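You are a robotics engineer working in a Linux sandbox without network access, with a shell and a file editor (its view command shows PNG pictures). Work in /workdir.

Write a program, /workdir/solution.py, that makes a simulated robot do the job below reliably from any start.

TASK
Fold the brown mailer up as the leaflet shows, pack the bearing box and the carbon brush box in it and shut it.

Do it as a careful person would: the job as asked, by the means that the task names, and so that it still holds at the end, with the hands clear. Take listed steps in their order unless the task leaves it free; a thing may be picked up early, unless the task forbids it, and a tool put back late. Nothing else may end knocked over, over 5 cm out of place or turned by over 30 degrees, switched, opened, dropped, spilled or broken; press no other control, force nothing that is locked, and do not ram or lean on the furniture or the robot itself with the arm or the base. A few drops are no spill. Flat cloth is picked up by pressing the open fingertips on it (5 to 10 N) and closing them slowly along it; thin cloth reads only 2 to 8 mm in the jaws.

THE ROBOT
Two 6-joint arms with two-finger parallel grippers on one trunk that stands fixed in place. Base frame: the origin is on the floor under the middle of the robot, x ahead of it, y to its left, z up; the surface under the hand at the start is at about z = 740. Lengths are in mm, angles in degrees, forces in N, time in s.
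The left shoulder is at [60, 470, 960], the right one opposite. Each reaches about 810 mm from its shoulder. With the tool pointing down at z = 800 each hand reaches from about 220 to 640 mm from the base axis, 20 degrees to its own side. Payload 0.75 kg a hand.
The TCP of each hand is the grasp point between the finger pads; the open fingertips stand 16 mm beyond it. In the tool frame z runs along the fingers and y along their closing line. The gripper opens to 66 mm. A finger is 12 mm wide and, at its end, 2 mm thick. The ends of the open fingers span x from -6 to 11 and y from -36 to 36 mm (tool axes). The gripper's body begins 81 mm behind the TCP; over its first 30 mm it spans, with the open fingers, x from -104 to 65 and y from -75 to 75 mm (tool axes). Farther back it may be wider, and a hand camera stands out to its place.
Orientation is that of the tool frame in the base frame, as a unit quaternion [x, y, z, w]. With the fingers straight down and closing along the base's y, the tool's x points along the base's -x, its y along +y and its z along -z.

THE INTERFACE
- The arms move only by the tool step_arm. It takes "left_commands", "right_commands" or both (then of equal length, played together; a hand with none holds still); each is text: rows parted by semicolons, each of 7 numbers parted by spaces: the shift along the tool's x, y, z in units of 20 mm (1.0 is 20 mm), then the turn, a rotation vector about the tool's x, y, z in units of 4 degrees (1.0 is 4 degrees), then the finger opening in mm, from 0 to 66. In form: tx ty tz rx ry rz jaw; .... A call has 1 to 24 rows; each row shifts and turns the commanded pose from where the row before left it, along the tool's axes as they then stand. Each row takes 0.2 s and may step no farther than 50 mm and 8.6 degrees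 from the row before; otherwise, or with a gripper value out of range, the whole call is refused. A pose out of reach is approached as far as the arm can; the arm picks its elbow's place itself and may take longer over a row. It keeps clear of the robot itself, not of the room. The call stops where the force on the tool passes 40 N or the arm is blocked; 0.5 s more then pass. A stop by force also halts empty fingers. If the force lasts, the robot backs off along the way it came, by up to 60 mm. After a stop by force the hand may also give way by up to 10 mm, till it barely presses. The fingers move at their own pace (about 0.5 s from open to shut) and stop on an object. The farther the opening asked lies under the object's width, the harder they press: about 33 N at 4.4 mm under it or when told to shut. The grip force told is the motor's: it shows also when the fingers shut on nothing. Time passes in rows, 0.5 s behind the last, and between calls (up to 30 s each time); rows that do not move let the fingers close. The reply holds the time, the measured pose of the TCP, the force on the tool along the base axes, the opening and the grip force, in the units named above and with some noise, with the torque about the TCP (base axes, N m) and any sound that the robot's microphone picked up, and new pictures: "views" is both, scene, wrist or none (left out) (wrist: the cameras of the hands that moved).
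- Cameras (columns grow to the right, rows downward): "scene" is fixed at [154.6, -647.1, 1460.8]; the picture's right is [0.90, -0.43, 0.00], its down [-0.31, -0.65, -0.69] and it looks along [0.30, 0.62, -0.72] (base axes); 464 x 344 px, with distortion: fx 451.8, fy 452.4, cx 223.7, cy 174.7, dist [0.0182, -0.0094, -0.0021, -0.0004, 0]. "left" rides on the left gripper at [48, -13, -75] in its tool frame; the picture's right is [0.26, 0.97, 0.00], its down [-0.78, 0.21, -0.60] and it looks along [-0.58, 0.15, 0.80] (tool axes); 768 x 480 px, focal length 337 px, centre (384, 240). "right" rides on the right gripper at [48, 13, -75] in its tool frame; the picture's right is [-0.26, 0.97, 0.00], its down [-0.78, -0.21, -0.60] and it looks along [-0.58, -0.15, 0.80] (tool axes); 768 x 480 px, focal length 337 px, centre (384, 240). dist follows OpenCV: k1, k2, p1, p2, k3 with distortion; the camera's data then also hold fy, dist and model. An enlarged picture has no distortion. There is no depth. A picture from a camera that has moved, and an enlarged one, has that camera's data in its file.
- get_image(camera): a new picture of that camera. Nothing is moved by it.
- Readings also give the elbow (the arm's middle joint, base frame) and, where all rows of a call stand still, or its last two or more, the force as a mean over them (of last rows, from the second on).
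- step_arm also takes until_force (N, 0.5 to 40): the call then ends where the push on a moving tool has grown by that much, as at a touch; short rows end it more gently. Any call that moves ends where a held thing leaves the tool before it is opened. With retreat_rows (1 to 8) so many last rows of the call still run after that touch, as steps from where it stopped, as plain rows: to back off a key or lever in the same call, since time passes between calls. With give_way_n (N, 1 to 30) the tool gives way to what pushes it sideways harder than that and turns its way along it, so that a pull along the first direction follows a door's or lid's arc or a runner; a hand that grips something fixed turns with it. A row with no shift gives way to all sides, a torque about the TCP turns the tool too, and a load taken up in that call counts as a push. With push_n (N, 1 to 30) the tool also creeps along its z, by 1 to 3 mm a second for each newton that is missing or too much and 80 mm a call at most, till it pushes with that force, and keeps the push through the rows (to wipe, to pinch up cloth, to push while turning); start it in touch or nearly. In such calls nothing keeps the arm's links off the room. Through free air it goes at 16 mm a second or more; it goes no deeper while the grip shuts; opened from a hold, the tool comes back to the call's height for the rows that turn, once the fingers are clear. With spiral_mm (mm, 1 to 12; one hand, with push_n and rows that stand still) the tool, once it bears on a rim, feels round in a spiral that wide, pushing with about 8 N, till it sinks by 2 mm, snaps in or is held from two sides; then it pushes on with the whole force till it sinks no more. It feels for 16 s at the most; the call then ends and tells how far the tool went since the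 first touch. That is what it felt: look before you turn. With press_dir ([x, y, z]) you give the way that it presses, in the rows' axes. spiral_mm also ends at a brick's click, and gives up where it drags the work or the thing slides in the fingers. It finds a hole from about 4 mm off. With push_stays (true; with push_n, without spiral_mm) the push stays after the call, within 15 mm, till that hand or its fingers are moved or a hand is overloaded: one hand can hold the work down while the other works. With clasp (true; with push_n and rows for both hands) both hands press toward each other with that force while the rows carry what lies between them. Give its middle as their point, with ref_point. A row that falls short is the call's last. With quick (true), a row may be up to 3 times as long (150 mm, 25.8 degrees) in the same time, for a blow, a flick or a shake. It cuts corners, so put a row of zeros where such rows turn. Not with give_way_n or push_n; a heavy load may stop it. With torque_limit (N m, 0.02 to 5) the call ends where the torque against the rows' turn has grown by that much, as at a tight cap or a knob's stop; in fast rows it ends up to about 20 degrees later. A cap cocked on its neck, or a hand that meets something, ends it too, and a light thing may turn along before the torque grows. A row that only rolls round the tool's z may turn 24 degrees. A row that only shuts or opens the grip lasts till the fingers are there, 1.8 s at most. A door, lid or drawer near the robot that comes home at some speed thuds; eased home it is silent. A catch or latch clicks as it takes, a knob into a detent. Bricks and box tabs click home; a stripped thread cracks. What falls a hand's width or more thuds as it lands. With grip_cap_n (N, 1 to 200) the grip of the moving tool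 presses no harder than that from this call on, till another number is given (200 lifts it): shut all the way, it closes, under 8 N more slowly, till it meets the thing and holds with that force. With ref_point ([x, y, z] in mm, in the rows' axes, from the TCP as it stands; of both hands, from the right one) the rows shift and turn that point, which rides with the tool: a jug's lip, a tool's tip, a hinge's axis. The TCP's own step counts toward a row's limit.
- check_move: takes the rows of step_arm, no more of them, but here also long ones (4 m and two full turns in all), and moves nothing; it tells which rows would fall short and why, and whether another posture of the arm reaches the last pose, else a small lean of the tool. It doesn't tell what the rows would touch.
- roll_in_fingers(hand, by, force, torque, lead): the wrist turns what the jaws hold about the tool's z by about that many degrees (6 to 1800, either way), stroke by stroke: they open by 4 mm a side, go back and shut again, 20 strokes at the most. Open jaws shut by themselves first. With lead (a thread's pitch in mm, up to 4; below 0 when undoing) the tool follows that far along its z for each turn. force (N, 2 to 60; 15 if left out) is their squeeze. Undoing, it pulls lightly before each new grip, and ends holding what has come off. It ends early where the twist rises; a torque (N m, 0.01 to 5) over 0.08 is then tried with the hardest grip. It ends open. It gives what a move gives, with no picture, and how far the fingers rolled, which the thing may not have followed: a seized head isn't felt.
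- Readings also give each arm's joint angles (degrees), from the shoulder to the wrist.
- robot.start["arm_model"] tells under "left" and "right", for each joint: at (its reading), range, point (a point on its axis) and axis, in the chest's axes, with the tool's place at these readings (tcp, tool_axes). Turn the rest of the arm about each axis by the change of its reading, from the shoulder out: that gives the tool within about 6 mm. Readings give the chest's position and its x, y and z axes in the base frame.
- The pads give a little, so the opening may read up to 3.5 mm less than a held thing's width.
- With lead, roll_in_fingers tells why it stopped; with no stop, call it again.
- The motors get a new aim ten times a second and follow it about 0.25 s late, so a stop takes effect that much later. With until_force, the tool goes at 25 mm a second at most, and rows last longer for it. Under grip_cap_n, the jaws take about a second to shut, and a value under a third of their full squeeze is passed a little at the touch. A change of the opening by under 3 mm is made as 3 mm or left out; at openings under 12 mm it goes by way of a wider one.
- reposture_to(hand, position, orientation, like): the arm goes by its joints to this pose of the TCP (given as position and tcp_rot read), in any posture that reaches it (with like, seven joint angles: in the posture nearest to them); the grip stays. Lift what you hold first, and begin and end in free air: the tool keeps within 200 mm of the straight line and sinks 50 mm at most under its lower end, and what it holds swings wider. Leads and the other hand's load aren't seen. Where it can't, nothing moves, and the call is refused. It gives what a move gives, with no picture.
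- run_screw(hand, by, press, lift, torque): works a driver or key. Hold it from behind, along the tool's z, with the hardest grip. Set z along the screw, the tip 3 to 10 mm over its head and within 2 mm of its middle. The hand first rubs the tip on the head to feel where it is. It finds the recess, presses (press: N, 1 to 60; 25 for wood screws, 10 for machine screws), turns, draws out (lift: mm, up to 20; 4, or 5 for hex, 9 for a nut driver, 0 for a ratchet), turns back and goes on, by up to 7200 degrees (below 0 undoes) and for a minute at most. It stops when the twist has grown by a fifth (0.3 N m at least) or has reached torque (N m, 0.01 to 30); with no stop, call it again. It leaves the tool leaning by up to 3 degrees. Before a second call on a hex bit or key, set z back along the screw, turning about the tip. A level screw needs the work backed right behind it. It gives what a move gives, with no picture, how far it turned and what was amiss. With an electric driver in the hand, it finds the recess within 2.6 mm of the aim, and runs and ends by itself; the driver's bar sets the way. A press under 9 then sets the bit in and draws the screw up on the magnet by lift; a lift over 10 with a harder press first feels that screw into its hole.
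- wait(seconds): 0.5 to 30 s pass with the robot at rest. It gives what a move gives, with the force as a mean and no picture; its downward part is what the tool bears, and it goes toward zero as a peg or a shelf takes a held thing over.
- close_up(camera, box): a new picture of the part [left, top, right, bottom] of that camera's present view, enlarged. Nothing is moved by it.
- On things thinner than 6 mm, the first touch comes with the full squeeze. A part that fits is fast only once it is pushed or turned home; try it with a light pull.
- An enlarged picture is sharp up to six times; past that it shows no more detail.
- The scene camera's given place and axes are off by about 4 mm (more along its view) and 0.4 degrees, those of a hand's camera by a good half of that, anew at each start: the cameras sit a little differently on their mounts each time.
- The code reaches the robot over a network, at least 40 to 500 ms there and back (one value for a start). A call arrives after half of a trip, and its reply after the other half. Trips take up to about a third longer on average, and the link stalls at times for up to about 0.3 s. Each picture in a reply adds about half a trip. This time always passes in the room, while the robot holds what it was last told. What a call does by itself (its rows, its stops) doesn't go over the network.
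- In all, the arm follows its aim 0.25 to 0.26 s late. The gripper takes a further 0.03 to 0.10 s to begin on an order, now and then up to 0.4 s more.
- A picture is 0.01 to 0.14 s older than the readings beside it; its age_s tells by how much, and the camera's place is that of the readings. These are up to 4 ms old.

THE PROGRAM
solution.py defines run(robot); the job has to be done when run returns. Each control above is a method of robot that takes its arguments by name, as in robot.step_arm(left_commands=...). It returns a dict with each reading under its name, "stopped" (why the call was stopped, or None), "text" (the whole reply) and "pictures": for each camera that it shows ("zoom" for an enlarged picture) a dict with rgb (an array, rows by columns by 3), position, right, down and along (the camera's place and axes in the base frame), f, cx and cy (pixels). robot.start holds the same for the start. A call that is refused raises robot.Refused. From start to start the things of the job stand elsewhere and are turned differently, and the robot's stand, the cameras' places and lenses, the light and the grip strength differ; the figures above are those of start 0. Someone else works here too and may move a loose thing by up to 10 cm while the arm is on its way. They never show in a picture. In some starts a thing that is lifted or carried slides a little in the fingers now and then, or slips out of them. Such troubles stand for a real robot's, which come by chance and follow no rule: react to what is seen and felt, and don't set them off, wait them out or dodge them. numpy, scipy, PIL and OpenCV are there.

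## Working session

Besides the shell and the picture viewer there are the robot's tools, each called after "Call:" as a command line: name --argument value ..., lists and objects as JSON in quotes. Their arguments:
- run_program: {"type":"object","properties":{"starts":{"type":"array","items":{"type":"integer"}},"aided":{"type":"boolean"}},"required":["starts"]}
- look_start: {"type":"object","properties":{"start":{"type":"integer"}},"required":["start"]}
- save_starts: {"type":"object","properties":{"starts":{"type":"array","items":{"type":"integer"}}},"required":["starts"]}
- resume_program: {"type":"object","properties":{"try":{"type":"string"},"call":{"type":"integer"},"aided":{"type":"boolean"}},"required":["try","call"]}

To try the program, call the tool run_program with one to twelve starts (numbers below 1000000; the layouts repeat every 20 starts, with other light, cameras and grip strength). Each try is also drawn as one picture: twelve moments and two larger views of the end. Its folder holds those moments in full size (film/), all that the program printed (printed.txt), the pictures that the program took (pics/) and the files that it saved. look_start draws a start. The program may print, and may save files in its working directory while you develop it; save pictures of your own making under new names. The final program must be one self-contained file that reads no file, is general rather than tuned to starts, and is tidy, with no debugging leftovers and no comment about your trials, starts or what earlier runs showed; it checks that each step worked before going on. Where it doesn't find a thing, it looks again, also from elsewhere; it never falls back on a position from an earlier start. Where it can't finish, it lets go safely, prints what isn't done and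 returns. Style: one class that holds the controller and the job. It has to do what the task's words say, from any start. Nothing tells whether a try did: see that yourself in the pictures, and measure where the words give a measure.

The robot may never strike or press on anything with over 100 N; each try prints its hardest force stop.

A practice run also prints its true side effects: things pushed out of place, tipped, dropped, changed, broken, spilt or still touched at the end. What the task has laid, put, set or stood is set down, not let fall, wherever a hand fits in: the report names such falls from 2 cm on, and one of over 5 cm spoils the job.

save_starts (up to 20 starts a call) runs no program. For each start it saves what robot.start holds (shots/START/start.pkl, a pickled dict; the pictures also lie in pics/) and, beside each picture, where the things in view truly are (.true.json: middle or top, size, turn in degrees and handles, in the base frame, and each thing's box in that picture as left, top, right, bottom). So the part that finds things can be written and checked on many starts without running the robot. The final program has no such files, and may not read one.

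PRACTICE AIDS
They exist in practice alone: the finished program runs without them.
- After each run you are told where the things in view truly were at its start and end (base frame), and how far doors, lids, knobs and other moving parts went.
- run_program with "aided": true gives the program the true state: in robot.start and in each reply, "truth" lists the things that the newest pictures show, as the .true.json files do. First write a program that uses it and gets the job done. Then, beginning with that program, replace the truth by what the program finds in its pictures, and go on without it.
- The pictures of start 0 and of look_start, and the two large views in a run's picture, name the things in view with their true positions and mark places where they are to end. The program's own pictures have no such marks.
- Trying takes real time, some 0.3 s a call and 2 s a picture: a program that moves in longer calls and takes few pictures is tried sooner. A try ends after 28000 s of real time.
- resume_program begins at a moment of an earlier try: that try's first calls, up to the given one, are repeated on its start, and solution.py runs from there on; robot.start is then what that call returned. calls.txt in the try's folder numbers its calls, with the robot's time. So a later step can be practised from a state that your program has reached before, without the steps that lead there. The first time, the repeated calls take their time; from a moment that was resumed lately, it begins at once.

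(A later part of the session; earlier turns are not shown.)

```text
truly, parts that move: brown mailer right inner wall turns from 90 (shut) to 0 (open) degrees: 0 at the start, 0 to 112.3 on the way, 91.5 at the end; brown mailer right wall top turns from 90 (shut) to 0 (open) degrees: 0 at the start, 0 to 98.2 on the way, 87.8 at the end; brown mailer right outer wall turns from 90 (shut) to 0 (open) degrees: -0 at the start, -0.1 to 90.5 on the way, 89.5 at the end; brown mailer right back ear turns from 90 (shut) to 0 (open) degrees: 0 at the start, -35.7 to 152.5 on the way, 89.5 at the end; brown mailer right front ear turns from 90 (shut) to 0 (open) degrees: -0 at the start, -54 to 158.6 on the way, 89.5 at the end; brown mailer right lid wing turns from 90 (shut) to 0 (open) degrees: 0 at the start, -16.5 to 154.4 on the way, 90.2 at the end; brown mailer back wall turns from 90 (shut) to 0 (open) degrees: -0 at the start, -0 to 150.4 on the way, 91 at the end; brown mailer front wall turns from 90 (shut) to 0 (open) degrees: 0 at the start, 0 to 153.5 on the way, 89.3 at the end
The mailer is folded, packed and shut.

start 111: the program ran to its end; ended at 1643 s after 952 calls; force stops 0; side effects: none; picture: runs/091_start111/film.png
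truly, at the start (base frame, mm): brown mailer middle [352.0, -30.0, 741.0], turned -73.0 degrees; bearing box middle [464.0, 250.0, 749.0], turned 117.0 degrees; brown mailer inside top [355.0, -29.0, 743.0], turned -73.0 degrees; carbon brush box middle [446.0, -288.0, 748.0], turned 40.0 degrees; brown mailer right front ear middle [307.0, -164.0, 741.0], turned to -0.0 degrees (shut 90.0, open 0.0); brown mailer right outer wall middle [388.0, -146.0, 741.0], turned to -0.0 degrees (shut 90.0, open 0.0); brown mailer right wall top middle [397.0, -175.0, 741.0], turned to 0.0 degrees (shut 90.0, open 0.0); brown mailer front wall middle [272.0, -55.0, 741.0], turned to 0.0 degrees (shut 90.0, open 0.0); brown mailer right inner wall middle [406.0, -204.0, 741.0], turned to 0.0 degrees (shut 90.0, open 0.0); brown mailer right back ear middle [465.0, -115.0, 741.0], turned to 0.0 degrees (shut 90.0, open 0.0); brown mailer back wall middle [432.0, -5.0, 741.0], turned to -0.0 degrees (shut 90.0, open 0.0); brown mailer left wall top middle [306.0, 115.0, 741.0], turned to 0.0 degrees (shut 90.0, open 0.0); brown mailer left inner wall middle [297.0, 144.0, 741.0], turned to 0.0 degrees (shut 90.0, open 0.0); brown mailer left front ear middle [238.0, 55.0, 741.0], turned to -0.0 degrees (shut 90.0, open 0.0); brown mailer left outer wall middle [316.0, 85.0, 741.0], turned to -0.0 degrees (shut 90.0, open 0.0); brown mailer right lid wing middle [542.0, -77.0, 741.0], turned to 0.0 degrees (shut 90.0, open 0.0)
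truly, at the end (base frame, mm): brown mailer right wall top middle [380.0, -101.0, 797.0], turned to 88.2 degrees (shut 90.0, open 0.0); brown mailer left wall top middle [378.0, 80.0, 797.0], turned to 88.2 degrees (shut 90.0, open 0.0); brown mailer right outer wall middle [380.0, -104.0, 769.0], turned to 89.5 degrees (shut 90.0, open 0.0); brown mailer left outer wall middle [377.0, 83.0, 769.0], turned to 89.5 degrees (shut 90.0, open 0.0); brown mailer right lid wing middle [380.0, -92.0, 774.0], turned to 89.7 degrees (shut 90.0, open 0.0); brown mailer right inner wall middle [379.0, -97.0, 770.0], turned to 91.1 degrees (shut 90.0, open 0.0); brown mailer left lid wing middle [378.0, 71.0, 774.0], turned to 90.5 degrees (shut 90.0, open 0.0); brown mailer left inner wall middle [378.0, 76.0, 770.0], turned to 91.0 degrees (shut 90.0, open 0.0); green plug middle [348.0, -468.0, 770.0], turned -90.0 degrees; black plug middle [310.0, -468.0, 770.0], turned -90.0 degrees; brown plug middle [386.0, -468.0, 770.0], turned -90.0 degrees; blue plug middle [424.0, -468.0, 770.0], turned -90.0 degrees; brown mailer lid middle [379.0, -10.0, 794.0], turned to 91.5 degrees (shut 90.0, open 0.0); brown mailer front wall middle [322.0, -11.0, 769.0], turned to 89.3 degrees (shut 90.0, open 0.0); brown mailer tuck flap middle [325.0, -11.0, 768.0], turned to 88.0 degrees (shut 90.0, open 0.0); brown mailer back wall middle [435.0, -10.0, 769.0], turned to 90.9 degrees (shut 90.0, open 0.0)
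truly, parts that move: brown mailer right front ear turns from 90 (shut) to 0 (open) degrees: -0 at the start, -45.4 to 158.7 on the way, 89.5 at the end; brown mailer right outer wall turns from 90 (shut) to 0 (open) degrees: -0 at the start, -4.3 to 90.6 on the way, 89.5 at the end; brown mailer right wall top turns from 90 (shut) to 0 (open) degrees: 0 at the start, 0 to 98.1 on the way, 88.2 at the end; brown mailer front wall turns from 90 (shut) to 0 (open) degrees: 0 at the start, 0 to 151.1 on the way, 89.3 at the end; brown mailer right inner wall turns from 90 (shut) to 0 (open) degrees: 0 at the start, -0.1 to 109.9 on the way, 91.1 at the end; brown mailer right back ear turns from 90 (shut) to 0 (open) degrees: 0 at the start, -34.3 to 155.5 on the way, 89.5 at the end; brown mailer back wall turns from 90 (shut) to 0 (open) degrees: -0 at the start, -0 to 150.1 on the way, 90.9 at the end; brown mailer left wall top turns from 90 (shut) to 0 (open) degrees: 0 at the start, 0 to 98.3 on the way, 88.2 at the end
The mailer is folded, packed and shut.

start 102: the program ran to its end; ended at 1496 s after 915 calls; force stops 0; side effects: none; picture: runs/091_start102/film.png
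truly, at the start (base frame, mm): brown mailer middle [340.0, -144.0, 741.0], turned -105.0 degrees; bearing box middle [415.0, 164.0, 749.0], turned -87.0 degrees; brown mailer inside top [344.0, -145.0, 743.0], turned -105.0 degrees; carbon brush box middle [417.0, -440.0, 748.0], turned 177.0 degrees; brown mailer left wall top middle [380.0, 2.0, 741.0], turned to 0.0 degrees (shut 90.0, open 0.0); brown mailer left outer wall middle [372.0, -27.0, 741.0], turned to -0.0 degrees (shut 90.0, open 0.0); brown mailer left inner wall middle [388.0, 32.0, 741.0], turned to 0.0 degrees (shut 90.0, open 0.0); brown mailer left front ear middle [291.0, -11.0, 741.0], turned to -0.0 degrees (shut 90.0, open 0.0); brown mailer left back ear middle [450.0, -55.0, 741.0], turned to 0.0 degrees (shut 90.0, open 0.0); green plug middle [348.0, -568.0, 770.0], turned -90.0 degrees; brown plug middle [386.0, -568.0, 770.0], turned -90.0 degrees; black plug middle [310.0, -568.0, 770.0], turned -90.0 degrees; blue plug middle [424.0, -568.0, 770.0], turned -90.0 degrees; brown mailer right inner wall middle [292.0, -320.0, 741.0], turned to 0.0 degrees (shut 90.0, open 0.0); brown mailer front wall middle [259.0, -122.0, 741.0], turned to 0.0 degrees (shut 90.0, open 0.0); brown mailer right wall top middle [300.0, -290.0, 741.0], turned to 0.0 degrees (shut 90.0, open 0.0)
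truly, at the end (base frame, mm): brown mailer middle [377.0, -17.0, 741.0], turned -90.0 degrees; bearing box middle [373.0, 17.0, 752.0], turned 0.0 degrees; brown mailer inside top [381.0, -17.0, 743.0], turned -90.0 degrees; carbon brush box middle [378.0, -53.0, 751.0], turned 1.0 degrees; brown mailer left wall top middle [376.0, 73.0, 797.0], turned to 88.3 degrees (shut 90.0, open 0.0); brown mailer right wall top middle [378.0, -107.0, 796.0], turned to 92.9 degrees (shut 90.0, open 0.0); brown mailer left outer wall middle [376.0, 76.0, 769.0], turned to 89.5 degrees (shut 90.0, open 0.0); brown mailer right outer wall middle [378.0, -111.0, 769.0], turned to 89.5 degrees (shut 90.0, open 0.0); brown mailer left lid wing middle [377.0, 65.0, 774.0], turned to 89.7 degrees (shut 90.0, open 0.0); brown mailer right lid wing middle [378.0, -100.0, 774.0], turned to 88.9 degrees (shut 90.0, open 0.0); brown mailer left inner wall middle [376.0, 69.0, 770.0], turned to 91.0 degrees (shut 90.0, open 0.0); brown mailer right inner wall middle [378.0, -104.0, 769.0], turned to 86.3 degrees (shut 90.0, open 0.0); brown mailer left back ear middle [408.0, 73.0, 767.0], turned to 89.5 degrees (shut 90.0, open 0.0); folded work shorts middle [412.0, 387.0, 764.0], turned -89.0 degrees; folded work shorts middle [403.0, 382.0, 748.0], turned -91.0 degrees; brown mailer lid middle [378.0, -17.0, 794.0], turned to 91.2 degrees (shut 90.0, open 0.0)
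truly, parts that move: brown mailer left wall top turns from 90 (shut) to 0 (open) degrees: 0 at the start, 0 to 97.9 on the way, 88.3 at the end; brown mailer left outer wall turns from 90 (shut) to 0 (open) degrees: -0 at the start, -6.2 to 90.5 on the way, 89.5 at the end; brown mailer left inner wall turns from 90 (shut) to 0 (open) degrees: 0 at the start, 0 to 115.5 on the way, 91 at the end; brown mailer left front ear turns from 90 (shut) to 0 (open) degrees: -0 at the start, -38.7 to 154.5 on the way, 89.5 at the end; brown mailer left back ear turns from 90 (shut) to 0 (open) degrees: 0 at the start, -37.1 to 150.6 on the way, 89.5 at the end; brown mailer right inner wall turns from 90 (shut) to 0 (open) degrees: 0 at the start, -0.1 to 108.7 on the way, 86.3 at the end; brown mailer front wall turns from 90 (shut) to 0 (open) degrees: 0 at the start, 0 to 149.4 on the way, 89.2 at the end; brown mailer right wall top turns from 90 (shut) to 0 (open) degrees: 0 at the start, 0 to 98.1 on the way, 92.9 at the end
The mailer is folded, packed and shut.

start 106: the program ran to its end; ended at 1318 s after 894 calls; force stops 1, the hardest at 40 N; side effects: none; picture: runs/091_start106/film.png
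truly, at the start (base frame, mm): brown mailer middle [355.0, -75.0, 741.0], turned 0.0 degrees; bearing box middle [468.0, 196.0, 749.0], turned 5.0 degrees; brown mailer inside top [355.0, -71.0, 743.0], turned 0.0 degrees; carbon brush box middle [343.0, -415.0, 748.0], turned 30.0 degrees; brown mailer lid middle [355.0, 91.0, 741.0], turned to -0.0 degrees (shut 90.0, open 0.0); brown mailer tuck flap middle [355.0, 170.0, 741.0], turned to -0.0 degrees (shut 90.0, open 0.0); brown mailer back wall middle [355.0, 9.0, 741.0], turned to -0.0 degrees (shut 90.0, open 0.0); brown mailer left lid wing middle [253.0, 93.0, 741.0], turned to 0.0 degrees (shut 90.0, open 0.0); brown mailer right lid wing middle [457.0, 93.0, 741.0], turned to 0.0 degrees (shut 90.0, open 0.0); brown mailer left back ear middle [240.0, 8.0, 741.0], turned to 0.0 degrees (shut 90.0, open 0.0); brown mailer right back ear middle [470.0, 8.0, 741.0], turned to 0.0 degrees (shut 90.0, open 0.0); blue plug middle [424.0, -518.0, 770.0], turned -90.0 degrees; brown plug middle [386.0, -518.0, 770.0], turned -90.0 degrees; brown mailer left outer wall middle [234.0, -75.0, 741.0], turned to -0.0 degrees (shut 90.0, open 0.0); green plug middle [348.0, -518.0, 770.0], turned -90.0 degrees; brown mailer right outer wall middle [476.0, -75.0, 741.0], turned to -0.0 degrees (shut 90.0, open 0.0)
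truly, at the end (base frame, mm): brown mailer middle [374.0, -10.0, 741.0], turned -88.0 degrees; bearing box middle [371.0, 23.0, 752.0], turned 2.0 degrees; carbon brush box middle [377.0, -47.0, 751.0], turned -178.0 degrees; brown mailer left wall top middle [371.0, 80.0, 796.0], turned to 91.3 degrees (shut 90.0, open 0.0); brown mailer right wall top middle [376.0, -100.0, 796.0], turned to 92.8 degrees (shut 90.0, open 0.0); brown mailer left outer wall middle [371.0, 83.0, 769.0], turned to 89.5 degrees (shut 90.0, open 0.0); brown mailer right outer wall middle [376.0, -104.0, 769.0], turned to 89.5 degrees (shut 90.0, open 0.0); brown mailer left lid wing middle [372.0, 72.0, 774.0], turned to 88.9 degrees (shut 90.0, open 0.0); brown mailer right lid wing middle [376.0, -92.0, 774.0], turned to 89.3 degrees (shut 90.0, open 0.0); brown mailer left inner wall middle [371.0, 76.0, 769.0], turned to 87.9 degrees (shut 90.0, open 0.0); brown mailer right inner wall middle [376.0, -97.0, 769.0], turned to 86.5 degrees (shut 90.0, open 0.0); brown mailer left back ear middle [402.0, 81.0, 767.0], turned to 89.5 degrees (shut 90.0, open 0.0); brown mailer lid middle [374.0, -10.0, 794.0], turned to 91.5 degrees (shut 90.0, open 0.0); folded work shorts middle [412.0, 437.0, 764.0], turned -89.0 degrees; brown mailer front wall middle [317.0, -12.0, 769.0], turned to 89.3 degrees (shut 90.0, open 0.0); brown mailer tuck flap middle [320.0, -12.0, 768.0], turned to 88.0 degrees (shut 90.0, open 0.0)
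truly, parts that move: brown mailer lid turns from 90 (shut) to 0 (open) degrees: -0 at the start, -1.7 to 91.5 on the way, 91.5 at the end; brown mailer tuck flap turns from 90 (shut) to 0 (open) degrees: -0 at the start, -0 to 115.9 on the way, 88 at the end; brown mailer back wall turns from 90 (shut) to 0 (open) degrees: -0 at the start, -0 to 149.4 on the way, 88.6 at the end; brown mailer left lid wing turns from 90 (shut) to 0 (open) degrees: 0 at the start, 0 to 152.6 on the way, 88.9 at the end; brown mailer right lid wing turns from 90 (shut) to 0 (open) degrees: 0 at the start, -13.1 to 155 on the way, 89.3 at the end; brown mailer left back ear turns from 90 (shut) to 0 (open) degrees: 0 at the start, -31.9 to 156.9 on the way, 89.5 at the end; brown mailer right back ear turns from 90 (shut) to 0 (open) degrees: 0 at the start, -31.9 to 153.4 on the way, 89.5 at the end; brown mailer left outer wall turns from 90 (shut) to 0 (open) degrees: -0 at the start, -6.2 to 90.6 on the way, 89.5 at the end
The mailer is folded, packed and shut.

start 79: the program ran to its end; ended at 1516 s after 1055 calls; force stops 0; side effects: none; picture: runs/091_start79/film.png
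truly, at the start (base frame, mm): brown mailer middle [344.0, 12.0, 741.0], turned -86.0 degrees; bearing box middle [393.0, 255.0, 749.0], turned -58.0 degrees; brown mailer inside top [348.0, 12.0, 743.0], turned -86.0 degrees; carbon brush box middle [459.0, -254.0, 748.0], turned -146.0 degrees; brown mailer left outer wall middle [336.0, 132.0, 741.0], turned to -0.0 degrees (shut 90.0, open 0.0); brown mailer left wall top middle [334.0, 163.0, 741.0], turned to 0.0 degrees (shut 90.0, open 0.0); brown mailer right outer wall middle [353.0, -109.0, 741.0], turned to -0.0 degrees (shut 90.0, open 0.0); brown mailer right wall top middle [355.0, -140.0, 741.0], turned to 0.0 degrees (shut 90.0, open 0.0); brown mailer left inner wall middle [331.0, 193.0, 741.0], turned to 0.0 degrees (shut 90.0, open 0.0); brown mailer left front ear middle [254.0, 120.0, 741.0], turned to -0.0 degrees (shut 90.0, open 0.0); brown mailer right inner wall middle [357.0, -170.0, 741.0], turned to 0.0 degrees (shut 90.0, open 0.0); brown mailer right front ear middle [270.0, -109.0, 741.0], turned to -0.0 degrees (shut 90.0, open 0.0); brown mailer left back ear middle [419.0, 132.0, 741.0], turned to 0.0 degrees (shut 90.0, open 0.0); brown mailer right back ear middle [435.0, -97.0, 741.0], turned to 0.0 degrees (shut 90.0, open 0.0); brown mailer front wall middle [261.0, 6.0, 741.0], turned to 0.0 degrees (shut 90.0, open 0.0); brown mailer back wall middle [428.0, 18.0, 741.0], turned to -0.0 degrees (shut 90.0, open 0.0)
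truly, at the end (base frame, mm): brown mailer middle [384.0, -7.0, 741.0], turned -89.0 degrees; bearing box middle [380.0, 28.0, 752.0], turned 1.0 degrees; brown mailer inside top [388.0, -7.0, 743.0], turned -89.0 degrees; carbon brush box middle [384.0, -44.0, 751.0], turned -179.0 degrees; brown mailer left wall top middle [382.0, 83.0, 797.0], turned to 88.9 degrees (shut 90.0, open 0.0); brown mailer right wall top middle [386.0, -97.0, 797.0], turned to 88.4 degrees (shut 90.0, open 0.0); brown mailer left outer wall middle [382.0, 87.0, 769.0], turned to 89.5 degrees (shut 90.0, open 0.0); brown mailer right outer wall middle [386.0, -100.0, 769.0], turned to 89.5 degrees (shut 90.0, open 0.0); brown mailer left lid wing middle [382.0, 75.0, 774.0], turned to 89.7 degrees (shut 90.0, open 0.0); brown mailer left inner wall middle [382.0, 80.0, 770.0], turned to 90.3 degrees (shut 90.0, open 0.0); brown mailer right lid wing middle [386.0, -89.0, 774.0], turned to 90.1 degrees (shut 90.0, open 0.0); brown mailer right inner wall middle [386.0, -93.0, 770.0], turned to 90.9 degrees (shut 90.0, open 0.0); brown mailer right back ear middle [417.0, -96.0, 767.0], turned to 89.5 degrees (shut 90.0, open 0.0); green plug middle [348.0, -468.0, 770.0], turned -90.0 degrees; black plug middle [310.0, -468.0, 770.0], turned -90.0 degrees; brown plug middle [386.0, -468.0, 770.0], turned -90.0 degrees
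truly, parts that move: brown mailer left outer wall turns from 90 (shut) to 0 (open) degrees: -0 at the start, -0.2 to 90.5 on the way, 89.5 at the end; brown mailer left wall top turns from 90 (shut) to 0 (open) degrees: 0 at the start, -1.1 to 98.1 on the way, 88.9 at the end; brown mailer right outer wall turns from 90 (shut) to 0 (open) degrees: -0 at the start, -4.4 to 90.5 on the way, 89.5 at the end; brown mailer right wall top turns from 90 (shut) to 0 (open) degrees: 0 at the start, 0 to 98.2 on the way, 88.4 at the end; brown mailer left inner wall turns from 90 (shut) to 0 (open) degrees: 0 at the start, 0 to 110.5 on the way, 90.3 at the end; brown mailer left front ear turns from 90 (shut) to 0 (open) degrees: -0 at the start, -36.1 to 154.6 on the way, 89.5 at the end; brown mailer right inner wall turns from 90 (shut) to 0 (open) degrees: 0 at the start, 0 to 110.1 on the way, 90.9 at the end; brown mailer right front ear turns from 90 (shut) to 0 (open) degrees: -0 at the start, -36.1 to 155.2 on the way, 89.5 at the end
The mailer is folded, packed and shut.

start 80: the program ran to its end; ended at 1330 s after 900 calls; force stops 0; side effects: none; picture: runs/091_start80/film.png
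truly, at the start (base frame, mm): brown mailer middle [357.0, -37.0, 741.0], turned -59.0 degrees; bearing box middle [464.0, 227.0, 749.0], turned 65.0 degrees; brown mailer inside top [361.0, -35.0, 743.0], turned -59.0 degrees; carbon brush box middle [345.0, -319.0, 748.0], turned -41.0 degrees; brown mailer right front ear middle [346.0, -178.0, 741.0], turned to -0.0 degrees (shut 90.0, open 0.0); brown mailer left outer wall middle [295.0, 66.0, 741.0], turned to -0.0 degrees (shut 90.0, open 0.0); brown mailer left wall top middle [279.0, 93.0, 741.0], turned to 0.0 degrees (shut 90.0, open 0.0); brown mailer right wall top middle [436.0, -167.0, 741.0], turned to 0.0 degrees (shut 90.0, open 0.0); brown mailer right inner wall middle [451.0, -193.0, 741.0], turned to 0.0 degrees (shut 90.0, open 0.0); brown mailer left inner wall middle [263.0, 119.0, 741.0], turned to 0.0 degrees (shut 90.0, open 0.0); brown mailer right outer wall middle [420.0, -141.0, 741.0], turned to -0.0 degrees (shut 90.0, open 0.0); brown mailer left front ear middle [227.0, 18.0, 741.0], turned to -0.0 degrees (shut 90.0, open 0.0); brown mailer left back ear middle [369.0, 104.0, 741.0], turned to 0.0 degrees (shut 90.0, open 0.0); brown mailer front wall middle [286.0, -80.0, 741.0], turned to 0.0 degrees (shut 90.0, open 0.0); green plug middle [348.0, -468.0, 770.0], turned -90.0 degrees; black plug middle [310.0, -468.0, 770.0], turned -90.0 degrees
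truly, at the end (base frame, mm): brown mailer middle [381.0, -9.0, 741.0], turned -87.0 degrees; bearing box middle [380.0, 26.0, 752.0], turned -178.0 degrees; carbon brush box middle [383.0, -46.0, 751.0], turned -177.0 degrees; brown mailer left wall top middle [377.0, 82.0, 797.0], turned to 85.9 degrees (shut 90.0, open 0.0); brown mailer right wall top middle [386.0, -99.0, 797.0], turned to 85.2 degrees (shut 90.0, open 0.0); brown mailer left outer wall middle [376.0, 85.0, 769.0], turned to 89.5 degrees (shut 90.0, open 0.0); brown mailer right outer wall middle [386.0, -102.0, 769.0], turned to 89.5 degrees (shut 90.0, open 0.0); brown mailer left lid wing middle [377.0, 74.0, 774.0], turned to 88.9 degrees (shut 90.0, open 0.0); brown mailer left inner wall middle [377.0, 78.0, 770.0], turned to 93.3 degrees (shut 90.0, open 0.0); brown mailer right lid wing middle [385.0, -91.0, 774.0], turned to 88.9 degrees (shut 90.0, open 0.0); brown mailer right inner wall middle [385.0, -95.0, 770.0], turned to 94.1 degrees (shut 90.0, open 0.0); brown mailer left back ear middle [408.0, 83.0, 767.0], turned to 89.5 degrees (shut 90.0, open 0.0); green plug middle [348.0, -468.0, 770.0], turned -90.0 degrees; black plug middle [310.0, -468.0, 770.0], turned -90.0 degrees; brown plug middle [386.0, -468.0, 770.0], turned -90.0 degrees; blue plug middle [424.0, -468.0, 770.0], turned -90.0 degrees
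truly, parts that move: brown mailer right front ear turns from 90 (shut) to 0 (open) degrees: -0 at the start, -68.9 to 155.7 on the way, 89.5 at the end; brown mailer left outer wall turns from 90 (shut) to 0 (open) degrees: -0 at the start, -6.3 to 90.5 on the way, 89.5 at the end; brown mailer left wall top turns from 90 (shut) to 0 (open) degrees: 0 at the start, 0 to 97.5 on the way, 85.9 at the end; brown mailer right wall top turns from 90 (shut) to 0 (open) degrees: 0 at the start, -7.7 to 98.2 on the way, 85.2 at the end; brown mailer right inner wall turns from 90 (shut) to 0 (open) degrees: 0 at the start, 0 to 108.8 on the way, 94.1 at the end; brown mailer left inner wall turns from 90 (shut) to 0 (open) degrees: 0 at the start, 0 to 112.5 on the way, 93.3 at the end; brown mailer right outer wall turns from 90 (shut) to 0 (open) degrees: -0 at the start, -4 to 90.5 on the way, 89.5 at the end; brown mailer left front ear turns from 90 (shut) to 0 (open) degrees: -0 at the start, -68.9 to 154.3 on the way, 89.5 at the end
The mailer is folded, packed and shut.

start 81: the program ran to its end; ended at 1332 s after 890 calls; force stops 0; side effects: none; picture: runs/091_start81/film.png
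truly, at the start (base frame, mm): brown mailer middle [355.0, 30.0, 741.0], turned -120.0 degrees; bearing box middle [456.0, 352.0, 749.0], turned -76.0 degrees; brown mailer inside top [358.0, 28.0, 743.0], turned -120.0 degrees; carbon brush box middle [340.0, -280.0, 748.0], turned 112.0 degrees; brown mailer right back ear middle [370.0, -111.0, 741.0], turned to 0.0 degrees (shut 90.0, open 0.0); brown mailer right lid wing middle [450.0, -142.0, 741.0], turned to 0.0 degrees (shut 90.0, open 0.0); brown mailer right wall top middle [279.0, -102.0, 741.0], turned to 0.0 degrees (shut 90.0, open 0.0); brown mailer right outer wall middle [295.0, -75.0, 741.0], turned to -0.0 degrees (shut 90.0, open 0.0); brown mailer right inner wall middle [264.0, -128.0, 741.0], turned to 0.0 degrees (shut 90.0, open 0.0); brown mailer left front ear middle [340.0, 170.0, 741.0], turned to -0.0 degrees (shut 90.0, open 0.0); brown mailer back wall middle [428.0, -12.0, 741.0], turned to -0.0 degrees (shut 90.0, open 0.0); brown mailer lid middle [499.0, -53.0, 741.0], turned to -0.0 degrees (shut 90.0, open 0.0); brown plug middle [386.0, -368.0, 770.0], turned -90.0 degrees; blue plug middle [424.0, -368.0, 770.0], turned -90.0 degrees; green plug middle [348.0, -368.0, 770.0], turned -90.0 degrees; brown mailer left wall top middle [430.0, 162.0, 741.0], turned to 0.0 degrees (shut 90.0, open 0.0)
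truly, at the end (base frame, mm): brown mailer middle [371.0, 0.0, 741.0], turned -88.0 degrees; carbon brush box middle [373.0, -37.0, 751.0], turned 3.0 degrees; green plug middle [348.0, -368.0, 770.0], turned -90.0 degrees; black plug middle [310.0, -368.0, 770.0], turned -90.0 degrees; brown plug middle [386.0, -368.0, 770.0], turned -90.0 degrees; brown mailer left wall top middle [368.0, 90.0, 797.0], turned to 89.5 degrees (shut 90.0, open 0.0); brown mailer right wall top middle [375.0, -90.0, 796.0], turned to 92.4 degrees (shut 90.0, open 0.0); blue plug middle [424.0, -368.0, 770.0], turned -90.0 degrees; brown mailer left outer wall middle [367.0, 94.0, 769.0], turned to 89.5 degrees (shut 90.0, open 0.0); brown mailer left lid wing middle [368.0, 83.0, 774.0], turned to 88.9 degrees (shut 90.0, open 0.0); brown mailer right outer wall middle [375.0, -93.0, 769.0], turned to 89.5 degrees (shut 90.0, open 0.0); brown mailer left inner wall middle [368.0, 87.0, 770.0], turned to 89.8 degrees (shut 90.0, open 0.0); brown mailer right lid wing middle [375.0, -82.0, 774.0], turned to 90.3 degrees (shut 90.0, open 0.0); brown mailer right inner wall middle [375.0, -86.0, 769.0], turned to 86.9 degrees (shut 90.0, open 0.0); brown mailer lid middle [372.0, 0.0, 794.0], turned to 91.5 degrees (shut 90.0, open 0.0); brown mailer front wall middle [315.0, -2.0, 769.0], turned to 89.3 degrees (shut 90.0, open 0.0)
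truly, parts that move: brown mailer right back ear turns from 90 (shut) to 0 (open) degrees: 0 at the start, -31 to 154.4 on the way, 89.5 at the end; brown mailer right lid wing turns from 90 (shut) to 0 (open) degrees: 0 at the start, -14.1 to 156.4 on the way, 90.3 at the end; brown mailer right wall top turns from 90 (shut) to 0 (open) degrees: 0 at the start, 0 to 98.1 on the way, 92.4 at the end; brown mailer right outer wall turns from 90 (shut) to 0 (open) degrees: -0 at the start, -4.1 to 90.5 on the way, 89.5 at the end; brown mailer right inner wall turns from 90 (shut) to 0 (open) degrees: 0 at the start, 0 to 110.2 on the way, 86.9 at the end; brown mailer left front ear turns from 90 (shut) to 0 (open) degrees: -0 at the start, -31.5 to 154.5 on the way, 89.5 at the end; brown mailer back wall turns from 90 (shut) to 0 (open) degrees: -0 at the start, -0 to 149.2 on the way, 90.2 at the end; brown mailer lid turns from 90 (shut) to 0 (open) degrees: -0 at the start, -2.1 to 91.5 on the way, 91.5 at the end
The mailer is folded, packed and shut.

start 82: the program ran to its end; ended at 1593 s after 944 calls; force stops 0; side effects: none; picture: runs/091_start82/film.png
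truly, at the start (base frame, mm): brown mailer middle [340.0, -144.0, 741.0], turned -105.0 degrees; bearing box middle [415.0, 164.0, 749.0], turned -87.0 degrees; brown mailer inside top [344.0, -145.0, 743.0], turned -105.0 degrees; carbon brush box middle [417.0, -440.0, 748.0], turned 177.0 degrees; brown mailer right back ear middle [389.0, -277.0, 741.0], turned to 0.0 degrees (shut 90.0, open 0.0); brown mailer right inner wall middle [292.0, -320.0, 741.0], turned to 0.0 degrees (shut 90.0, open 0.0); brown plug middle [386.0, -568.0, 770.0], turned -90.0 degrees; brown mailer left front ear middle [291.0, -11.0, 741.0], turned to -0.0 degrees (shut 90.0, open 0.0); green plug middle [348.0, -568.0, 770.0], turned -90.0 degrees; blue plug middle [424.0, -568.0, 770.0], turned -90.0 degrees; brown mailer right wall top middle [300.0, -290.0, 741.0], turned to 0.0 degrees (shut 90.0, open 0.0); brown mailer right lid wing middle [475.0, -287.0, 741.0], turned to 0.0 degrees (shut 90.0, open 0.0); black plug middle [310.0, -568.0, 770.0], turned -90.0 degrees; brown mailer right outer wall middle [308.0, -261.0, 741.0], turned to -0.0 degrees (shut 90.0, open 0.0); brown mailer left wall top middle [380.0, 2.0, 741.0], turned to 0.0 degrees (shut 90.0, open 0.0); brown mailer left outer wall middle [372.0, -27.0, 741.0], turned to -0.0 degrees (shut 90.0, open 0.0)
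truly, at the end (base frame, mm): brown mailer middle [399.0, 3.0, 741.0], turned -74.0 degrees; bearing box middle [388.0, 33.0, 752.0], turned 16.0 degrees; brown mailer inside top [402.0, 4.0, 743.0], turned -74.0 degrees; carbon brush box middle [408.0, -33.0, 751.0], turned 17.0 degrees; brown mailer left wall top middle [373.0, 89.0, 796.0], turned to 92.2 degrees (shut 90.0, open 0.0); brown mailer right wall top middle [424.0, -84.0, 796.0], turned to 92.3 degrees (shut 90.0, open 0.0); brown mailer left outer wall middle [373.0, 93.0, 769.0], turned to 89.5 degrees (shut 90.0, open 0.0); brown mailer left lid wing middle [376.0, 82.0, 774.0], turned to 88.9 degrees (shut 90.0, open 0.0); brown mailer left inner wall middle [375.0, 86.0, 769.0], turned to 87.0 degrees (shut 90.0, open 0.0); folded work shorts middle [412.0, 387.0, 764.0], turned -89.0 degrees; brown mailer right outer wall middle [425.0, -87.0, 769.0], turned to 89.5 degrees (shut 90.0, open 0.0); brown mailer right lid wing middle [422.0, -76.0, 774.0], turned to 90.8 degrees (shut 90.0, open 0.0); brown mailer right inner wall middle [423.0, -80.0, 769.0], turned to 87.0 degrees (shut 90.0, open 0.0); folded work shorts middle [403.0, 382.0, 748.0], turned -91.0 degrees; brown mailer lid middle [399.0, 3.0, 794.0], turned to 91.5 degrees (shut 90.0, open 0.0); brown mailer front wall middle [344.0, -13.0, 769.0], turned to 89.6 degrees (shut 90.0, open 0.0)
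truly, parts that move: brown mailer right back ear turns from 90 (shut) to 0 (open) degrees: 0 at the start, -39.8 to 154.3 on the way, 89.5 at the end; brown mailer right inner wall turns from 90 (shut) to 0 (open) degrees: 0 at the start, 0 to 106.4 on the way, 87 at the end; brown mailer left front ear turns from 90 (shut) to 0 (open) degrees: -0 at the start, -35.3 to 155 on the way, 89.5 at the end; brown mailer right wall top turns from 90 (shut) to 0 (open) degrees: 0 at the start, 0 to 98.1 on the way, 92.3 at the end; brown mailer right lid wing turns from 90 (shut) to 0 (open) degrees: 0 at the start, -11.4 to 156.4 on the way, 90.8 at the end; brown mailer right outer wall turns from 90 (shut) to 0 (open) degrees: -0 at the start, -4.1 to 90.5 on the way, 89.5 at the end; brown mailer left wall top turns from 90 (shut) to 0 (open) degrees: 0 at the start, 0 to 97.9 on the way, 92.2 at the end; brown mailer left outer wall turns from 90 (shut) to 0 (open) degrees: -0 at the start, -6.4 to 90.5 on the way, 89.5 at the end
The mailer is folded, packed and shut.

start 83: the program ran to its end; ended at 1346 s after 888 calls; force stops 0; side effects: none; picture: runs/091_start83/film.png
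truly, at the start (base frame, mm): brown mailer middle [400.0, -139.0, 741.0], turned -92.0 degrees; bearing box middle [515.0, 159.0, 749.0], turned -105.0 degrees; brown mailer inside top [404.0, -139.0, 743.0], turned -92.0 degrees; carbon brush box middle [510.0, -423.0, 748.0], turned -62.0 degrees; brown mailer left inner wall middle [407.0, 43.0, 741.0], turned to 0.0 degrees (shut 90.0, open 0.0); brown mailer left wall top middle [405.0, 13.0, 741.0], turned to 0.0 degrees (shut 90.0, open 0.0); brown mailer left front ear middle [321.0, -21.0, 741.0], turned to -0.0 degrees (shut 90.0, open 0.0); brown mailer left outer wall middle [404.0, -18.0, 741.0], turned to -0.0 degrees (shut 90.0, open 0.0); brown mailer left back ear middle [487.0, -27.0, 741.0], turned to 0.0 degrees (shut 90.0, open 0.0); brown mailer right front ear middle [313.0, -250.0, 741.0], turned to -0.0 degrees (shut 90.0, open 0.0); brown mailer front wall middle [316.0, -136.0, 741.0], turned to 0.0 degrees (shut 90.0, open 0.0); brown mailer right outer wall middle [395.0, -260.0, 741.0], turned to -0.0 degrees (shut 90.0, open 0.0); brown mailer right wall top middle [394.0, -291.0, 741.0], turned to 0.0 degrees (shut 90.0, open 0.0); brown mailer right inner wall middle [393.0, -321.0, 741.0], turned to 0.0 degrees (shut 90.0, open 0.0); brown mailer right back ear middle [478.0, -257.0, 741.0], turned to 0.0 degrees (shut 90.0, open 0.0); brown mailer left lid wing middle [571.0, -43.0, 741.0], turned to 0.0 degrees (shut 90.0, open 0.0)
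truly, at the end (base frame, mm): brown mailer middle [376.0, -12.0, 741.0], turned -87.0 degrees; bearing box middle [370.0, 24.0, 752.0], turned -88.0 degrees; carbon brush box middle [378.0, -50.0, 751.0], turned 4.0 degrees; brown mailer left wall top middle [371.0, 78.0, 796.0], turned to 93.1 degrees (shut 90.0, open 0.0); brown mailer right wall top middle [381.0, -102.0, 796.0], turned to 91.1 degrees (shut 90.0, open 0.0); brown mailer left outer wall middle [370.0, 81.0, 769.0], turned to 89.5 degrees (shut 90.0, open 0.0); brown mailer right outer wall middle [381.0, -106.0, 769.0], turned to 89.5 degrees (shut 90.0, open 0.0); brown mailer left lid wing middle [371.0, 70.0, 774.0], turned to 89.2 degrees (shut 90.0, open 0.0); brown mailer right lid wing middle [380.0, -94.0, 774.0], turned to 89.3 degrees (shut 90.0, open 0.0); brown mailer left inner wall middle [371.0, 74.0, 769.0], turned to 86.2 degrees (shut 90.0, open 0.0); brown mailer right inner wall middle [380.0, -99.0, 769.0], turned to 88.2 degrees (shut 90.0, open 0.0); brown mailer left back ear middle [402.0, 79.0, 767.0], turned to 89.5 degrees (shut 90.0, open 0.0); folded work shorts middle [462.0, 387.0, 764.0], turned -89.0 degrees; brown mailer lid middle [376.0, -12.0, 794.0], turned to 91.5 degrees (shut 90.0, open 0.0); folded work shorts middle [453.0, 382.0, 748.0], turned -91.0 degrees; brown mailer front wall middle [319.0, -15.0, 769.0], turned to 89.3 degrees (shut 90.0, open 0.0)
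truly, parts that move: brown mailer left inner wall turns from 90 (shut) to 0 (open) degrees: 0 at the start, 0 to 109.5 on the way, 86.2 at the end; brown mailer left wall top turns from 90 (shut) to 0 (open) degrees: 0 at the start, 0 to 98.2 on the way, 93.1 at the end; brown mailer left front ear turns from 90 (shut) to 0 (open) degrees: -0 at the start, -32.2 to 159.1 on the way, 89.5 at the end; brown mailer left outer wall turns from 90 (shut) to 0 (open) degrees: -0 at the start, -0.1 to 90.6 on the way, 89.5 at the end; brown mailer left back ear turns from 90 (shut) to 0 (open) degrees: 0 at the start, -49 to 154.9 on the way, 89.5 at the end; brown mailer right front ear turns from 90 (shut) to 0 (open) degrees: -0 at the start, -32.2 to 157 on the way, 89.5 at the end; brown mailer front wall turns from 90 (shut) to 0 (open) degrees: 0 at the start, 0 to 147.9 on the way, 89.3 at the end; brown mailer right outer wall turns from 90 (shut) to 0 (open) degrees: -0 at the start, -0.2 to 90.5 on the way, 89.5 at the end
The mailer is folded, packed and shut.

start 84: the program ran to its end; ended at 1838 s after 1070 calls; force stops 0; side effects: none; picture: runs/091_start84/film.png
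truly, at the start (base frame, mm): brown mailer middle [352.0, 74.0, 741.0], turned -85.0 degrees; bearing box middle [453.0, 258.0, 749.0], turned 11.0 degrees; brown mailer inside top [356.0, 74.0, 743.0], turned -85.0 degrees; carbon brush box middle [388.0, -243.0, 748.0], turned -110.0 degrees; brown mailer left inner wall middle [338.0, 256.0, 741.0], turned to 0.0 degrees (shut 90.0, open 0.0); brown mailer left wall top middle [340.0, 226.0, 741.0], turned to 0.0 degrees (shut 90.0, open 0.0); brown mailer left back ear middle [426.0, 195.0, 741.0], turned to 0.0 degrees (shut 90.0, open 0.0); brown mailer left outer wall middle [343.0, 195.0, 741.0], turned to -0.0 degrees (shut 90.0, open 0.0); brown mailer right front ear middle [279.0, -47.0, 741.0], turned to -0.0 degrees (shut 90.0, open 0.0); brown mailer left lid wing middle [511.0, 189.0, 741.0], turned to 0.0 degrees (shut 90.0, open 0.0); brown mailer left front ear middle [261.0, 182.0, 741.0], turned to -0.0 degrees (shut 90.0, open 0.0); brown mailer right inner wall middle [367.0, -107.0, 741.0], turned to 0.0 degrees (shut 90.0, open 0.0); brown mailer right wall top middle [364.0, -77.0, 741.0], turned to 0.0 degrees (shut 90.0, open 0.0); brown mailer right outer wall middle [362.0, -47.0, 741.0], turned to -0.0 degrees (shut 90.0, open 0.0); brown mailer back wall middle [436.0, 81.0, 741.0], turned to -0.0 degrees (shut 90.0, open 0.0); brown mailer lid middle [518.0, 87.0, 741.0], turned to -0.0 degrees (shut 90.0, open 0.0)
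truly, at the end (base frame, mm): brown mailer middle [384.0, 0.0, 741.0], turned -85.0 degrees; bearing box middle [381.0, 37.0, 752.0], turned -85.0 degrees; brown mailer inside top [388.0, 1.0, 743.0], turned -85.0 degrees; carbon brush box middle [391.0, -40.0, 751.0], turned 7.0 degrees; brown mailer left wall top middle [376.0, 90.0, 796.0], turned to 93.1 degrees (shut 90.0, open 0.0); brown mailer right wall top middle [393.0, -90.0, 797.0], turned to 88.8 degrees (shut 90.0, open 0.0); green plug middle [348.0, -418.0, 770.0], turned -90.0 degrees; black plug middle [310.0, -418.0, 770.0], turned -90.0 degrees; brown mailer left outer wall middle [376.0, 93.0, 769.0], turned to 89.5 degrees (shut 90.0, open 0.0); brown plug middle [386.0, -418.0, 770.0], turned -90.0 degrees; brown mailer left lid wing middle [377.0, 82.0, 774.0], turned to 88.8 degrees (shut 90.0, open 0.0); brown mailer right outer wall middle [393.0, -93.0, 769.0], turned to 89.5 degrees (shut 90.0, open 0.0); brown mailer left inner wall middle [376.0, 86.0, 769.0], turned to 86.2 degrees (shut 90.0, open 0.0); brown mailer right lid wing middle [392.0, -81.0, 774.0], turned to 90.2 degrees (shut 90.0, open 0.0); brown mailer right inner wall middle [392.0, -86.0, 770.0], turned to 90.4 degrees (shut 90.0, open 0.0); blue plug middle [424.0, -418.0, 770.0], turned -90.0 degrees
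truly, parts that move: brown mailer left inner wall turns from 90 (shut) to 0 (open) degrees: 0 at the start, 0 to 111 on the way, 86.2 at the end; brown mailer left wall top turns from 90 (shut) to 0 (open) degrees: 0 at the start, 0 to 98 on the way, 93.1 at the end; brown mailer left back ear turns from 90 (shut) to 0 (open) degrees: 0 at the start, -55.5 to 158.7 on the way, 89.5 at the end; brown mailer left outer wall turns from 90 (shut) to 0 (open) degrees: -0 at the start, -6.3 to 90.6 on the way, 89.5 at the end; brown mailer right front ear turns from 90 (shut) to 0 (open) degrees: -0 at the start, -60.5 to 157.4 on the way, 89.5 at the end; brown mailer left lid wing turns from 90 (shut) to 0 (open) degrees: 0 at the start, 0 to 154.9 on the way, 88.8 at the end; brown mailer left front ear turns from 90 (shut) to 0 (open) degrees: -0 at the start, -60.5 to 158.4 on the way, 89.5 at the end; brown mailer right inner wall turns from 90 (shut) to 0 (open) degrees: 0 at the start, 0 to 110.1 on the way, 90.4 at the end
The mailer is folded, packed and shut.
```

```bash
cd /workdir && cp -r src /tmp/src091 && for s in 103 105 108 111 102 106 79 80 81 82 83 84; do echo "== $s: $(grep -E '^\[' runs/091_start$s/dev.txt | awk '{print $2}' | uniq -c | awk '{printf "%s%s ", $2, ($1>1?"x"$1:"")}')"; grep -E "PRINT|stopped|force" runs/091_start$s/dev.txt | grep -v "folded, packed"; done
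```

```text
== 103: calibrate choose_sites make_roomx3 drag start_back start_sidex2 drag start_frontx3 front_wall lift_lid back_wall shift earsx2 side_wall lock_side side_wall lock_side <lambda>x2 tuck wingx2 shut 
   789  stopped in row 10 (right hand): the held thing left the tool; the commanded pose is now the measured one
== 105: calibrate choose_sites make_roomx4 dragx5 start_back dragx3 start_back drag start_sidex2 drag start_side drag start_frontx2 front_wall lift_lid back_wall shift earsx2 side_wall lock_side side_wall lock_side <lambda>x3 tuck wingx2 shut 
   174  stopped in row 14 (left hand): the held thing left the tool; the commanded pose is now the measured one
   194  stopped in row 9 (left hand): the held thing left the tool; the commanded pose is now the measured one
   213  stopped in row 11 (left hand): the held thing left the tool; the commanded pose is now the measured one
   232  stopped in row 10 (left hand): the held thing left the tool; the commanded pose is now the measured one
   252  stopped in row 10 (left hand): the held thing left the tool; the commanded pose is now the measured one
   300  stopped in row 11 (left hand): the held thing left the tool; the commanded pose is now the measured one
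PRINT Trouble: the bearing box isn't in the fingers
   1050  stopped in row 3 (right hand): the held thing left the tool; the commanded pose is now the measured one
   1052  stopped in row 4 (right hand): the held thing left the tool; the commanded pose is now the measured one
== 108: calibrate choose_sites make_roomx4 drag start_back start_sidex2 drag start_front front_wall lift_lid back_wall shift earsx2 side_wall lock_side side_wall lock_side <lambda>x2 tuck wingx2 shut 
   244  stopped in row 3 (left hand): the held thing left the tool; the commanded pose is now the measured one
   280  stopped in row 3 (right hand): the held thing left the tool; the commanded pose is now the measured one
   756  stopped in row 7 (right hand): the held thing left the tool; the commanded pose is now the measured one
   758  stopped in row 2 (right hand): the held thing left the tool; the commanded pose is now the measured one
   760  stopped in row 1 (right hand): the held thing left the tool; the commanded pose is now the measured one
   764  stopped in row 3 (right hand): the held thing left the tool; the commanded pose is now the measured one
   766  stopped in row 5 (right hand): the held thing left the tool; the commanded pose is now the measured one
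== 111: calibrate choose_sites make_roomx3 drag start_back start_sidex2 drag start_frontx3 drag front_wall lift_lid back_wall shift earsx2 side_wall lock_side side_wall lock_side <lambda>x2 tuck wingx2 shut 
   208  stopped in row 3 (left hand): the held thing left the tool; the commanded pose is now the measured one
   795  stopped in row 11 (right hand): the held thing left the tool; the commanded pose is now the measured one
== 102: calibrate choose_sites make_roomx3 drag start_back start_sidex2 drag start_front front_wall shift lift_lid back_wall shift earsx2 side_wall lock_side side_wall lock_side <lambda>x2 tuck wingx2 shut 
   754  stopped in row 8 (right hand): the held thing left the tool; the commanded pose is now the measured one
== 106: calibrate choose_sites make_roomx3 dragx2 start_back start_sidex2 drag start_front front_wall lift_lid back_wall shift earsx2 side_wall lock_side side_wall lock_side <lambda>x2 tuck wingx2 shut 
   483  stopped in row 4 (right hand): the force on the tool passed its limit at 40 N (the readings are from after the stop); the commanded pose is now the measured one
   734  stopped in row 11 (right hand): the held thing left the tool; the commanded pose is now the measured one
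== 79: calibrate choose_sites make_roomx4 drag start_backx2 drag start_back start_sidex2 drag start_side drag start_front front_wall lift_lid back_wall shift earsx2 side_wall lock_side side_wall shift lock_side <lambda>x2 tuck wingx2 shut 
   307  stopped in row 3 (left hand): the held thing left the tool; the commanded pose is now the measured one
   894  stopped in row 9 (right hand): the held thing left the tool; the commanded pose is now the measured one
== 80: calibrate choose_sites make_roomx3 drag start_back start_sidex2 drag start_front front_wall lift_lid back_wall shift earsx2 side_wall lock_side side_wall lock_side <lambda>x2 tuck wingx2 shut 
   250  stopped in row 3 (right hand): the held thing left the tool; the commanded pose is now the measured one
   743  stopped in row 12 (right hand): the held thing left the tool; the commanded pose is now the measured one
== 81: calibrate choose_sites make_roomx3 drag start_back start_sidex2 drag start_front front_wall lift_lid back_wall shift earsx2 side_wall lock_side side_wall lock_side <lambda>x2 tuck wingx2 shut 
   732  stopped in row 10 (right hand): the held thing left the tool; the commanded pose is now the measured one
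== 82: calibrate choose_sites make_roomx3 drag start_back start_sidex2 drag start_front front_wall lift_lid back_wall shift earsx2 side_wall lock_side side_wall lock_side <lambda>x2 tuck wingx2 shutx3 
   719  stopped in row 11 (right hand): the held thing left the tool; the commanded pose is now the measured one
== 83: calibrate choose_sites make_roomx3 drag start_back start_sidex2 drag start_front front_wall lift_lid back_wall shift earsx2 side_wall lock_side side_wall lock_side <lambda>x2 tuck wingx2 shut 
   221  stopped in row 3 (left hand): the held thing left the tool; the commanded pose is now the measured one
   257  stopped in row 3 (right hand): the held thing left the tool; the commanded pose is now the measured one
   724  stopped in row 11 (right hand): the held thing left the tool; the commanded pose is now the measured one
== 84: calibrate choose_sites make_roomx4 drag start_back drag start_sidex2 drag start_frontx3 front_wall shift lift_lid back_wall shift earsx2 side_wall lock_side side_wall lock_side <lambda>x2 tuck wingx2 shutx3 
   846  stopped in row 10 (right hand): the held thing left the tool; the commanded pose is now the measured one
```

```bash
cd /workdir && awk '/\] wing/,/\] shut/' runs/091_start108/dev.txt | cut -c1-260 | head -60
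```

```text
[781] wing right rw try0
   peek 796 (-3,13,40) F90 B89 L0 lfe90 lbe90 lo90 lt90 li89 rbe90 ro90 rt88 rw-4 box (0,0,0) tilt 0 lF(3,2,22) w0 err(-2,-1,2) rF(2,-3,1) w40 err(-0,0,0)
   peek 798 (-3,13,6) F90 B89 L0 lfe90 lbe90 lo90 lt90 li89 rbe90 ro90 rt88 rw-4 box (0,0,0) tilt 0 lF(2,2,24) w0 err(-2,-1,2) rF(3,-4,1) w6 err(-2,1,-0)
   peek 800 (53,13,6) F90 B90 lfe90 lbe90 lo90 lt90 li89 rbe90 ro90 rt88 ri91 rw44 box (0,0,0) tilt 0 lF(3,1,22) w0 err(-2,-2,2) rF(4,-2,3) w6 err(1,1,0)
   peek 802 (22,13,6) F90 B90 lfe90 lbe90 lo90 lt90 li89 rbe90 ro90 rt88 ri91 rw19 box (0,0,0) tilt 0 lF(1,1,23) w0 err(-2,-2,2) rF(1,-3,0) w6 err(-0,0,-0)
   peek 804 (18,13,34) F90 B90 lfe90 lbe90 lo90 lt90 li89 rbe90 ro90 rt88 ri91 rw19 box (0,0,0) tilt 0 lF(1,1,23) w0 err(-2,-2,2) rF(1,-4,2) w34 err(0,0,0)
   peek 806 (18,72,34) F90 B90 L-0 lfe90 lbe90 lo90 lt90 li89 lw4 rbe90 rt88 rw19 box (0,0,0) tilt 0 lF(0,1,23) w0 err(-2,-2,2) rF(-1,3,-2) w34 err(0,-1,1)
   peek 812 (30,36,103,0,70) F90 B90 L1 lfe90 lbe90 lo90 lt90 li89 rbe90 ro90 rt88 rw28 box (0,0,0) tilt 0 lF(0,1,21) w0 err(-3,-2,2) rF(-0,4,-2) w21 err(2,2,0)
   peek 814 (90,35,104,0,70) F90 B91 lfe90 lbe90 lo90 lt90 li89 rbe90 ro90 rt88 ri91 rw87 box (0,0,0) tilt 0 lF(1,1,22) w0 err(-3,-2,2) rF(3,-4,2) w45 err(3,3,0)
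   peek 816 (105,33,105,0,70) F90 B90 L-1 lfe90 lbe90 lo90 lt90 li89 rbe90 rt88 ri91 rw106 box (0,0,0) tilt 0 lF(0,1,21) w0 err(-3,-3,2) rF(4,-4,1) w42 err(2,1,-1)
   peek 818 (120,31,106,0,70) F90 B90 L-2 lfe90 lbe90 lo90 lt90 li89 rbe90 rt88 ri91 rw117 box (0,0,0) tilt 0 lF(1,-0,22) w0 err(-3,-3,2) rF(3,-3,2) w32 err(2,-0,-2)
   peek 820 (150,30,106,0,70) F90 B90 L-0 T67 lfe90 lbe90 lo90 lt90 li89 rbe90 rt88 rw153 box (0,0,0) tilt 0 lF(-1,1,22) w0 err(-3,-3,2) rF(5,-3,1) w15 err(3,4,-1)
  look 834 t1583 (384,6,-86) off(-1.2,-0.3,-0.2) lt95/90 rt95/88 rw84/90
[834] wing left lw try0
   peek 850 (5,13,40) F90 B90 L1 lbe90 lt90 lw4 rfe90 rbe90 ro90 rt88 ri91 rw90 box (2,-1,0) tilt 0 lF(-3,-3,2) w40 err(-0,-0,-0) rF(-4,3,26) w0 err(2,-1,0)
   peek 852 (5,13,6) F90 B90 L-1 lbe90 lt90 lw3 rfe90 rbe90 ro90 rt88 ri91 rw90 box (2,-1,0) tilt 0 lF(-3,-4,1) w6 err(1,-0,-0) rF(-3,3,26) w0 err(3,-2,0)
   peek 854 (53,13,6) F90 B90 lbe90 lo90 lt90 li89 lw43 rfe90 rbe90 ro90 rt88 ri91 box (2,-1,0) tilt 0 lF(-3,-1,1) w6 err(-1,1,-0) rF(-3,2,26) w0 err(3,-2,0)
   peek 856 (22,13,6) F90 B90 lbe90 lo90 lt90 lw18 rfe90 rbe90 ro90 rt88 ri91 rw90 box (2,-1,0) tilt 0 lF(-1,-3,2) w5 err(1,-1,1) rF(-3,2,25) w0 err(3,-2,0)
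   peek 858 (18,13,34) F90 B90 L-0 lbe90 lt90 lw18 rfe90 rbe90 ro90 rt88 ri91 rw90 box (2,-1,0) tilt 0 lF(-1,-2,2) w34 err(-0,-0,1) rF(-2,1,26) w0 err(3,-2,0)
   peek 860 (18,72,34) F90 B90 L-0 lbe90 lt90 lw18 rfe90 rbe90 ro90 rt88 ri91 rw90 box (2,-1,0) tilt 0 lF(1,3,-4) w34 err(-0,-1,-2) rF(-1,1,26) w0 err(3,-2,0)
   peek 866 (30,36,103,0,70) F90 B90 lbe90 lo90 lt90 lw26 rfe90 rbe90 ro90 rt88 ri91 rw90 box (2,-1,0) tilt 0 lF(-0,3,-2) w22 err(-2,1,-0) rF(-1,0,26) w0 err(4,-3,0)
   peek 868 (90,35,104,0,70) F90 B91 lbe90 lo90 lt90 li89 lw82 rfe90 rbe90 ro90 rt88 ri91 box (2,-1,0) tilt 0 lF(-5,-1,2) w44 err(-4,2,1) rF(-2,1,26) w0 err(4,-3,0)
   peek 870 (105,33,105,0,70) F90 B90 L-0 lbe90 lo90 lt90 lw102 rfe90 rbe90 ro90 rt88 ri91 box (2,-1,0) tilt 0 lF(-5,-2,2) w41 err(-1,1,0) rF(-1,0,26) w0 err(4,-3,0)
   peek 872 (120,31,106,0,70) F90 B90 L-2 lbe90 lt90 li89 lw116 rfe90 rbe90 ro90 rt88 ri91 box (2,-1,0) tilt 0 lF(-3,-3,2) w32 err(-1,1,0) rF(-1,2,26) w0 err(4,-3,0)
   peek 874 (150,30,106,0,70) F90 B90 L-1 T67 lbe90 lt90 lw150 rfe90 rbe90 ro90 rt88 ri91 box (2,-1,0) tilt 0 lF(-4,-3,3) w17 err(-2,2,-1) rF(-0,0,26) w0 err(4,-3,0)
  look 887 t1683 (383,4,-86) off(-0.1,-0.3,-0.4) lt95/90 lw89/86 rt95/88 rw84/90
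[887] shut L T try0
```

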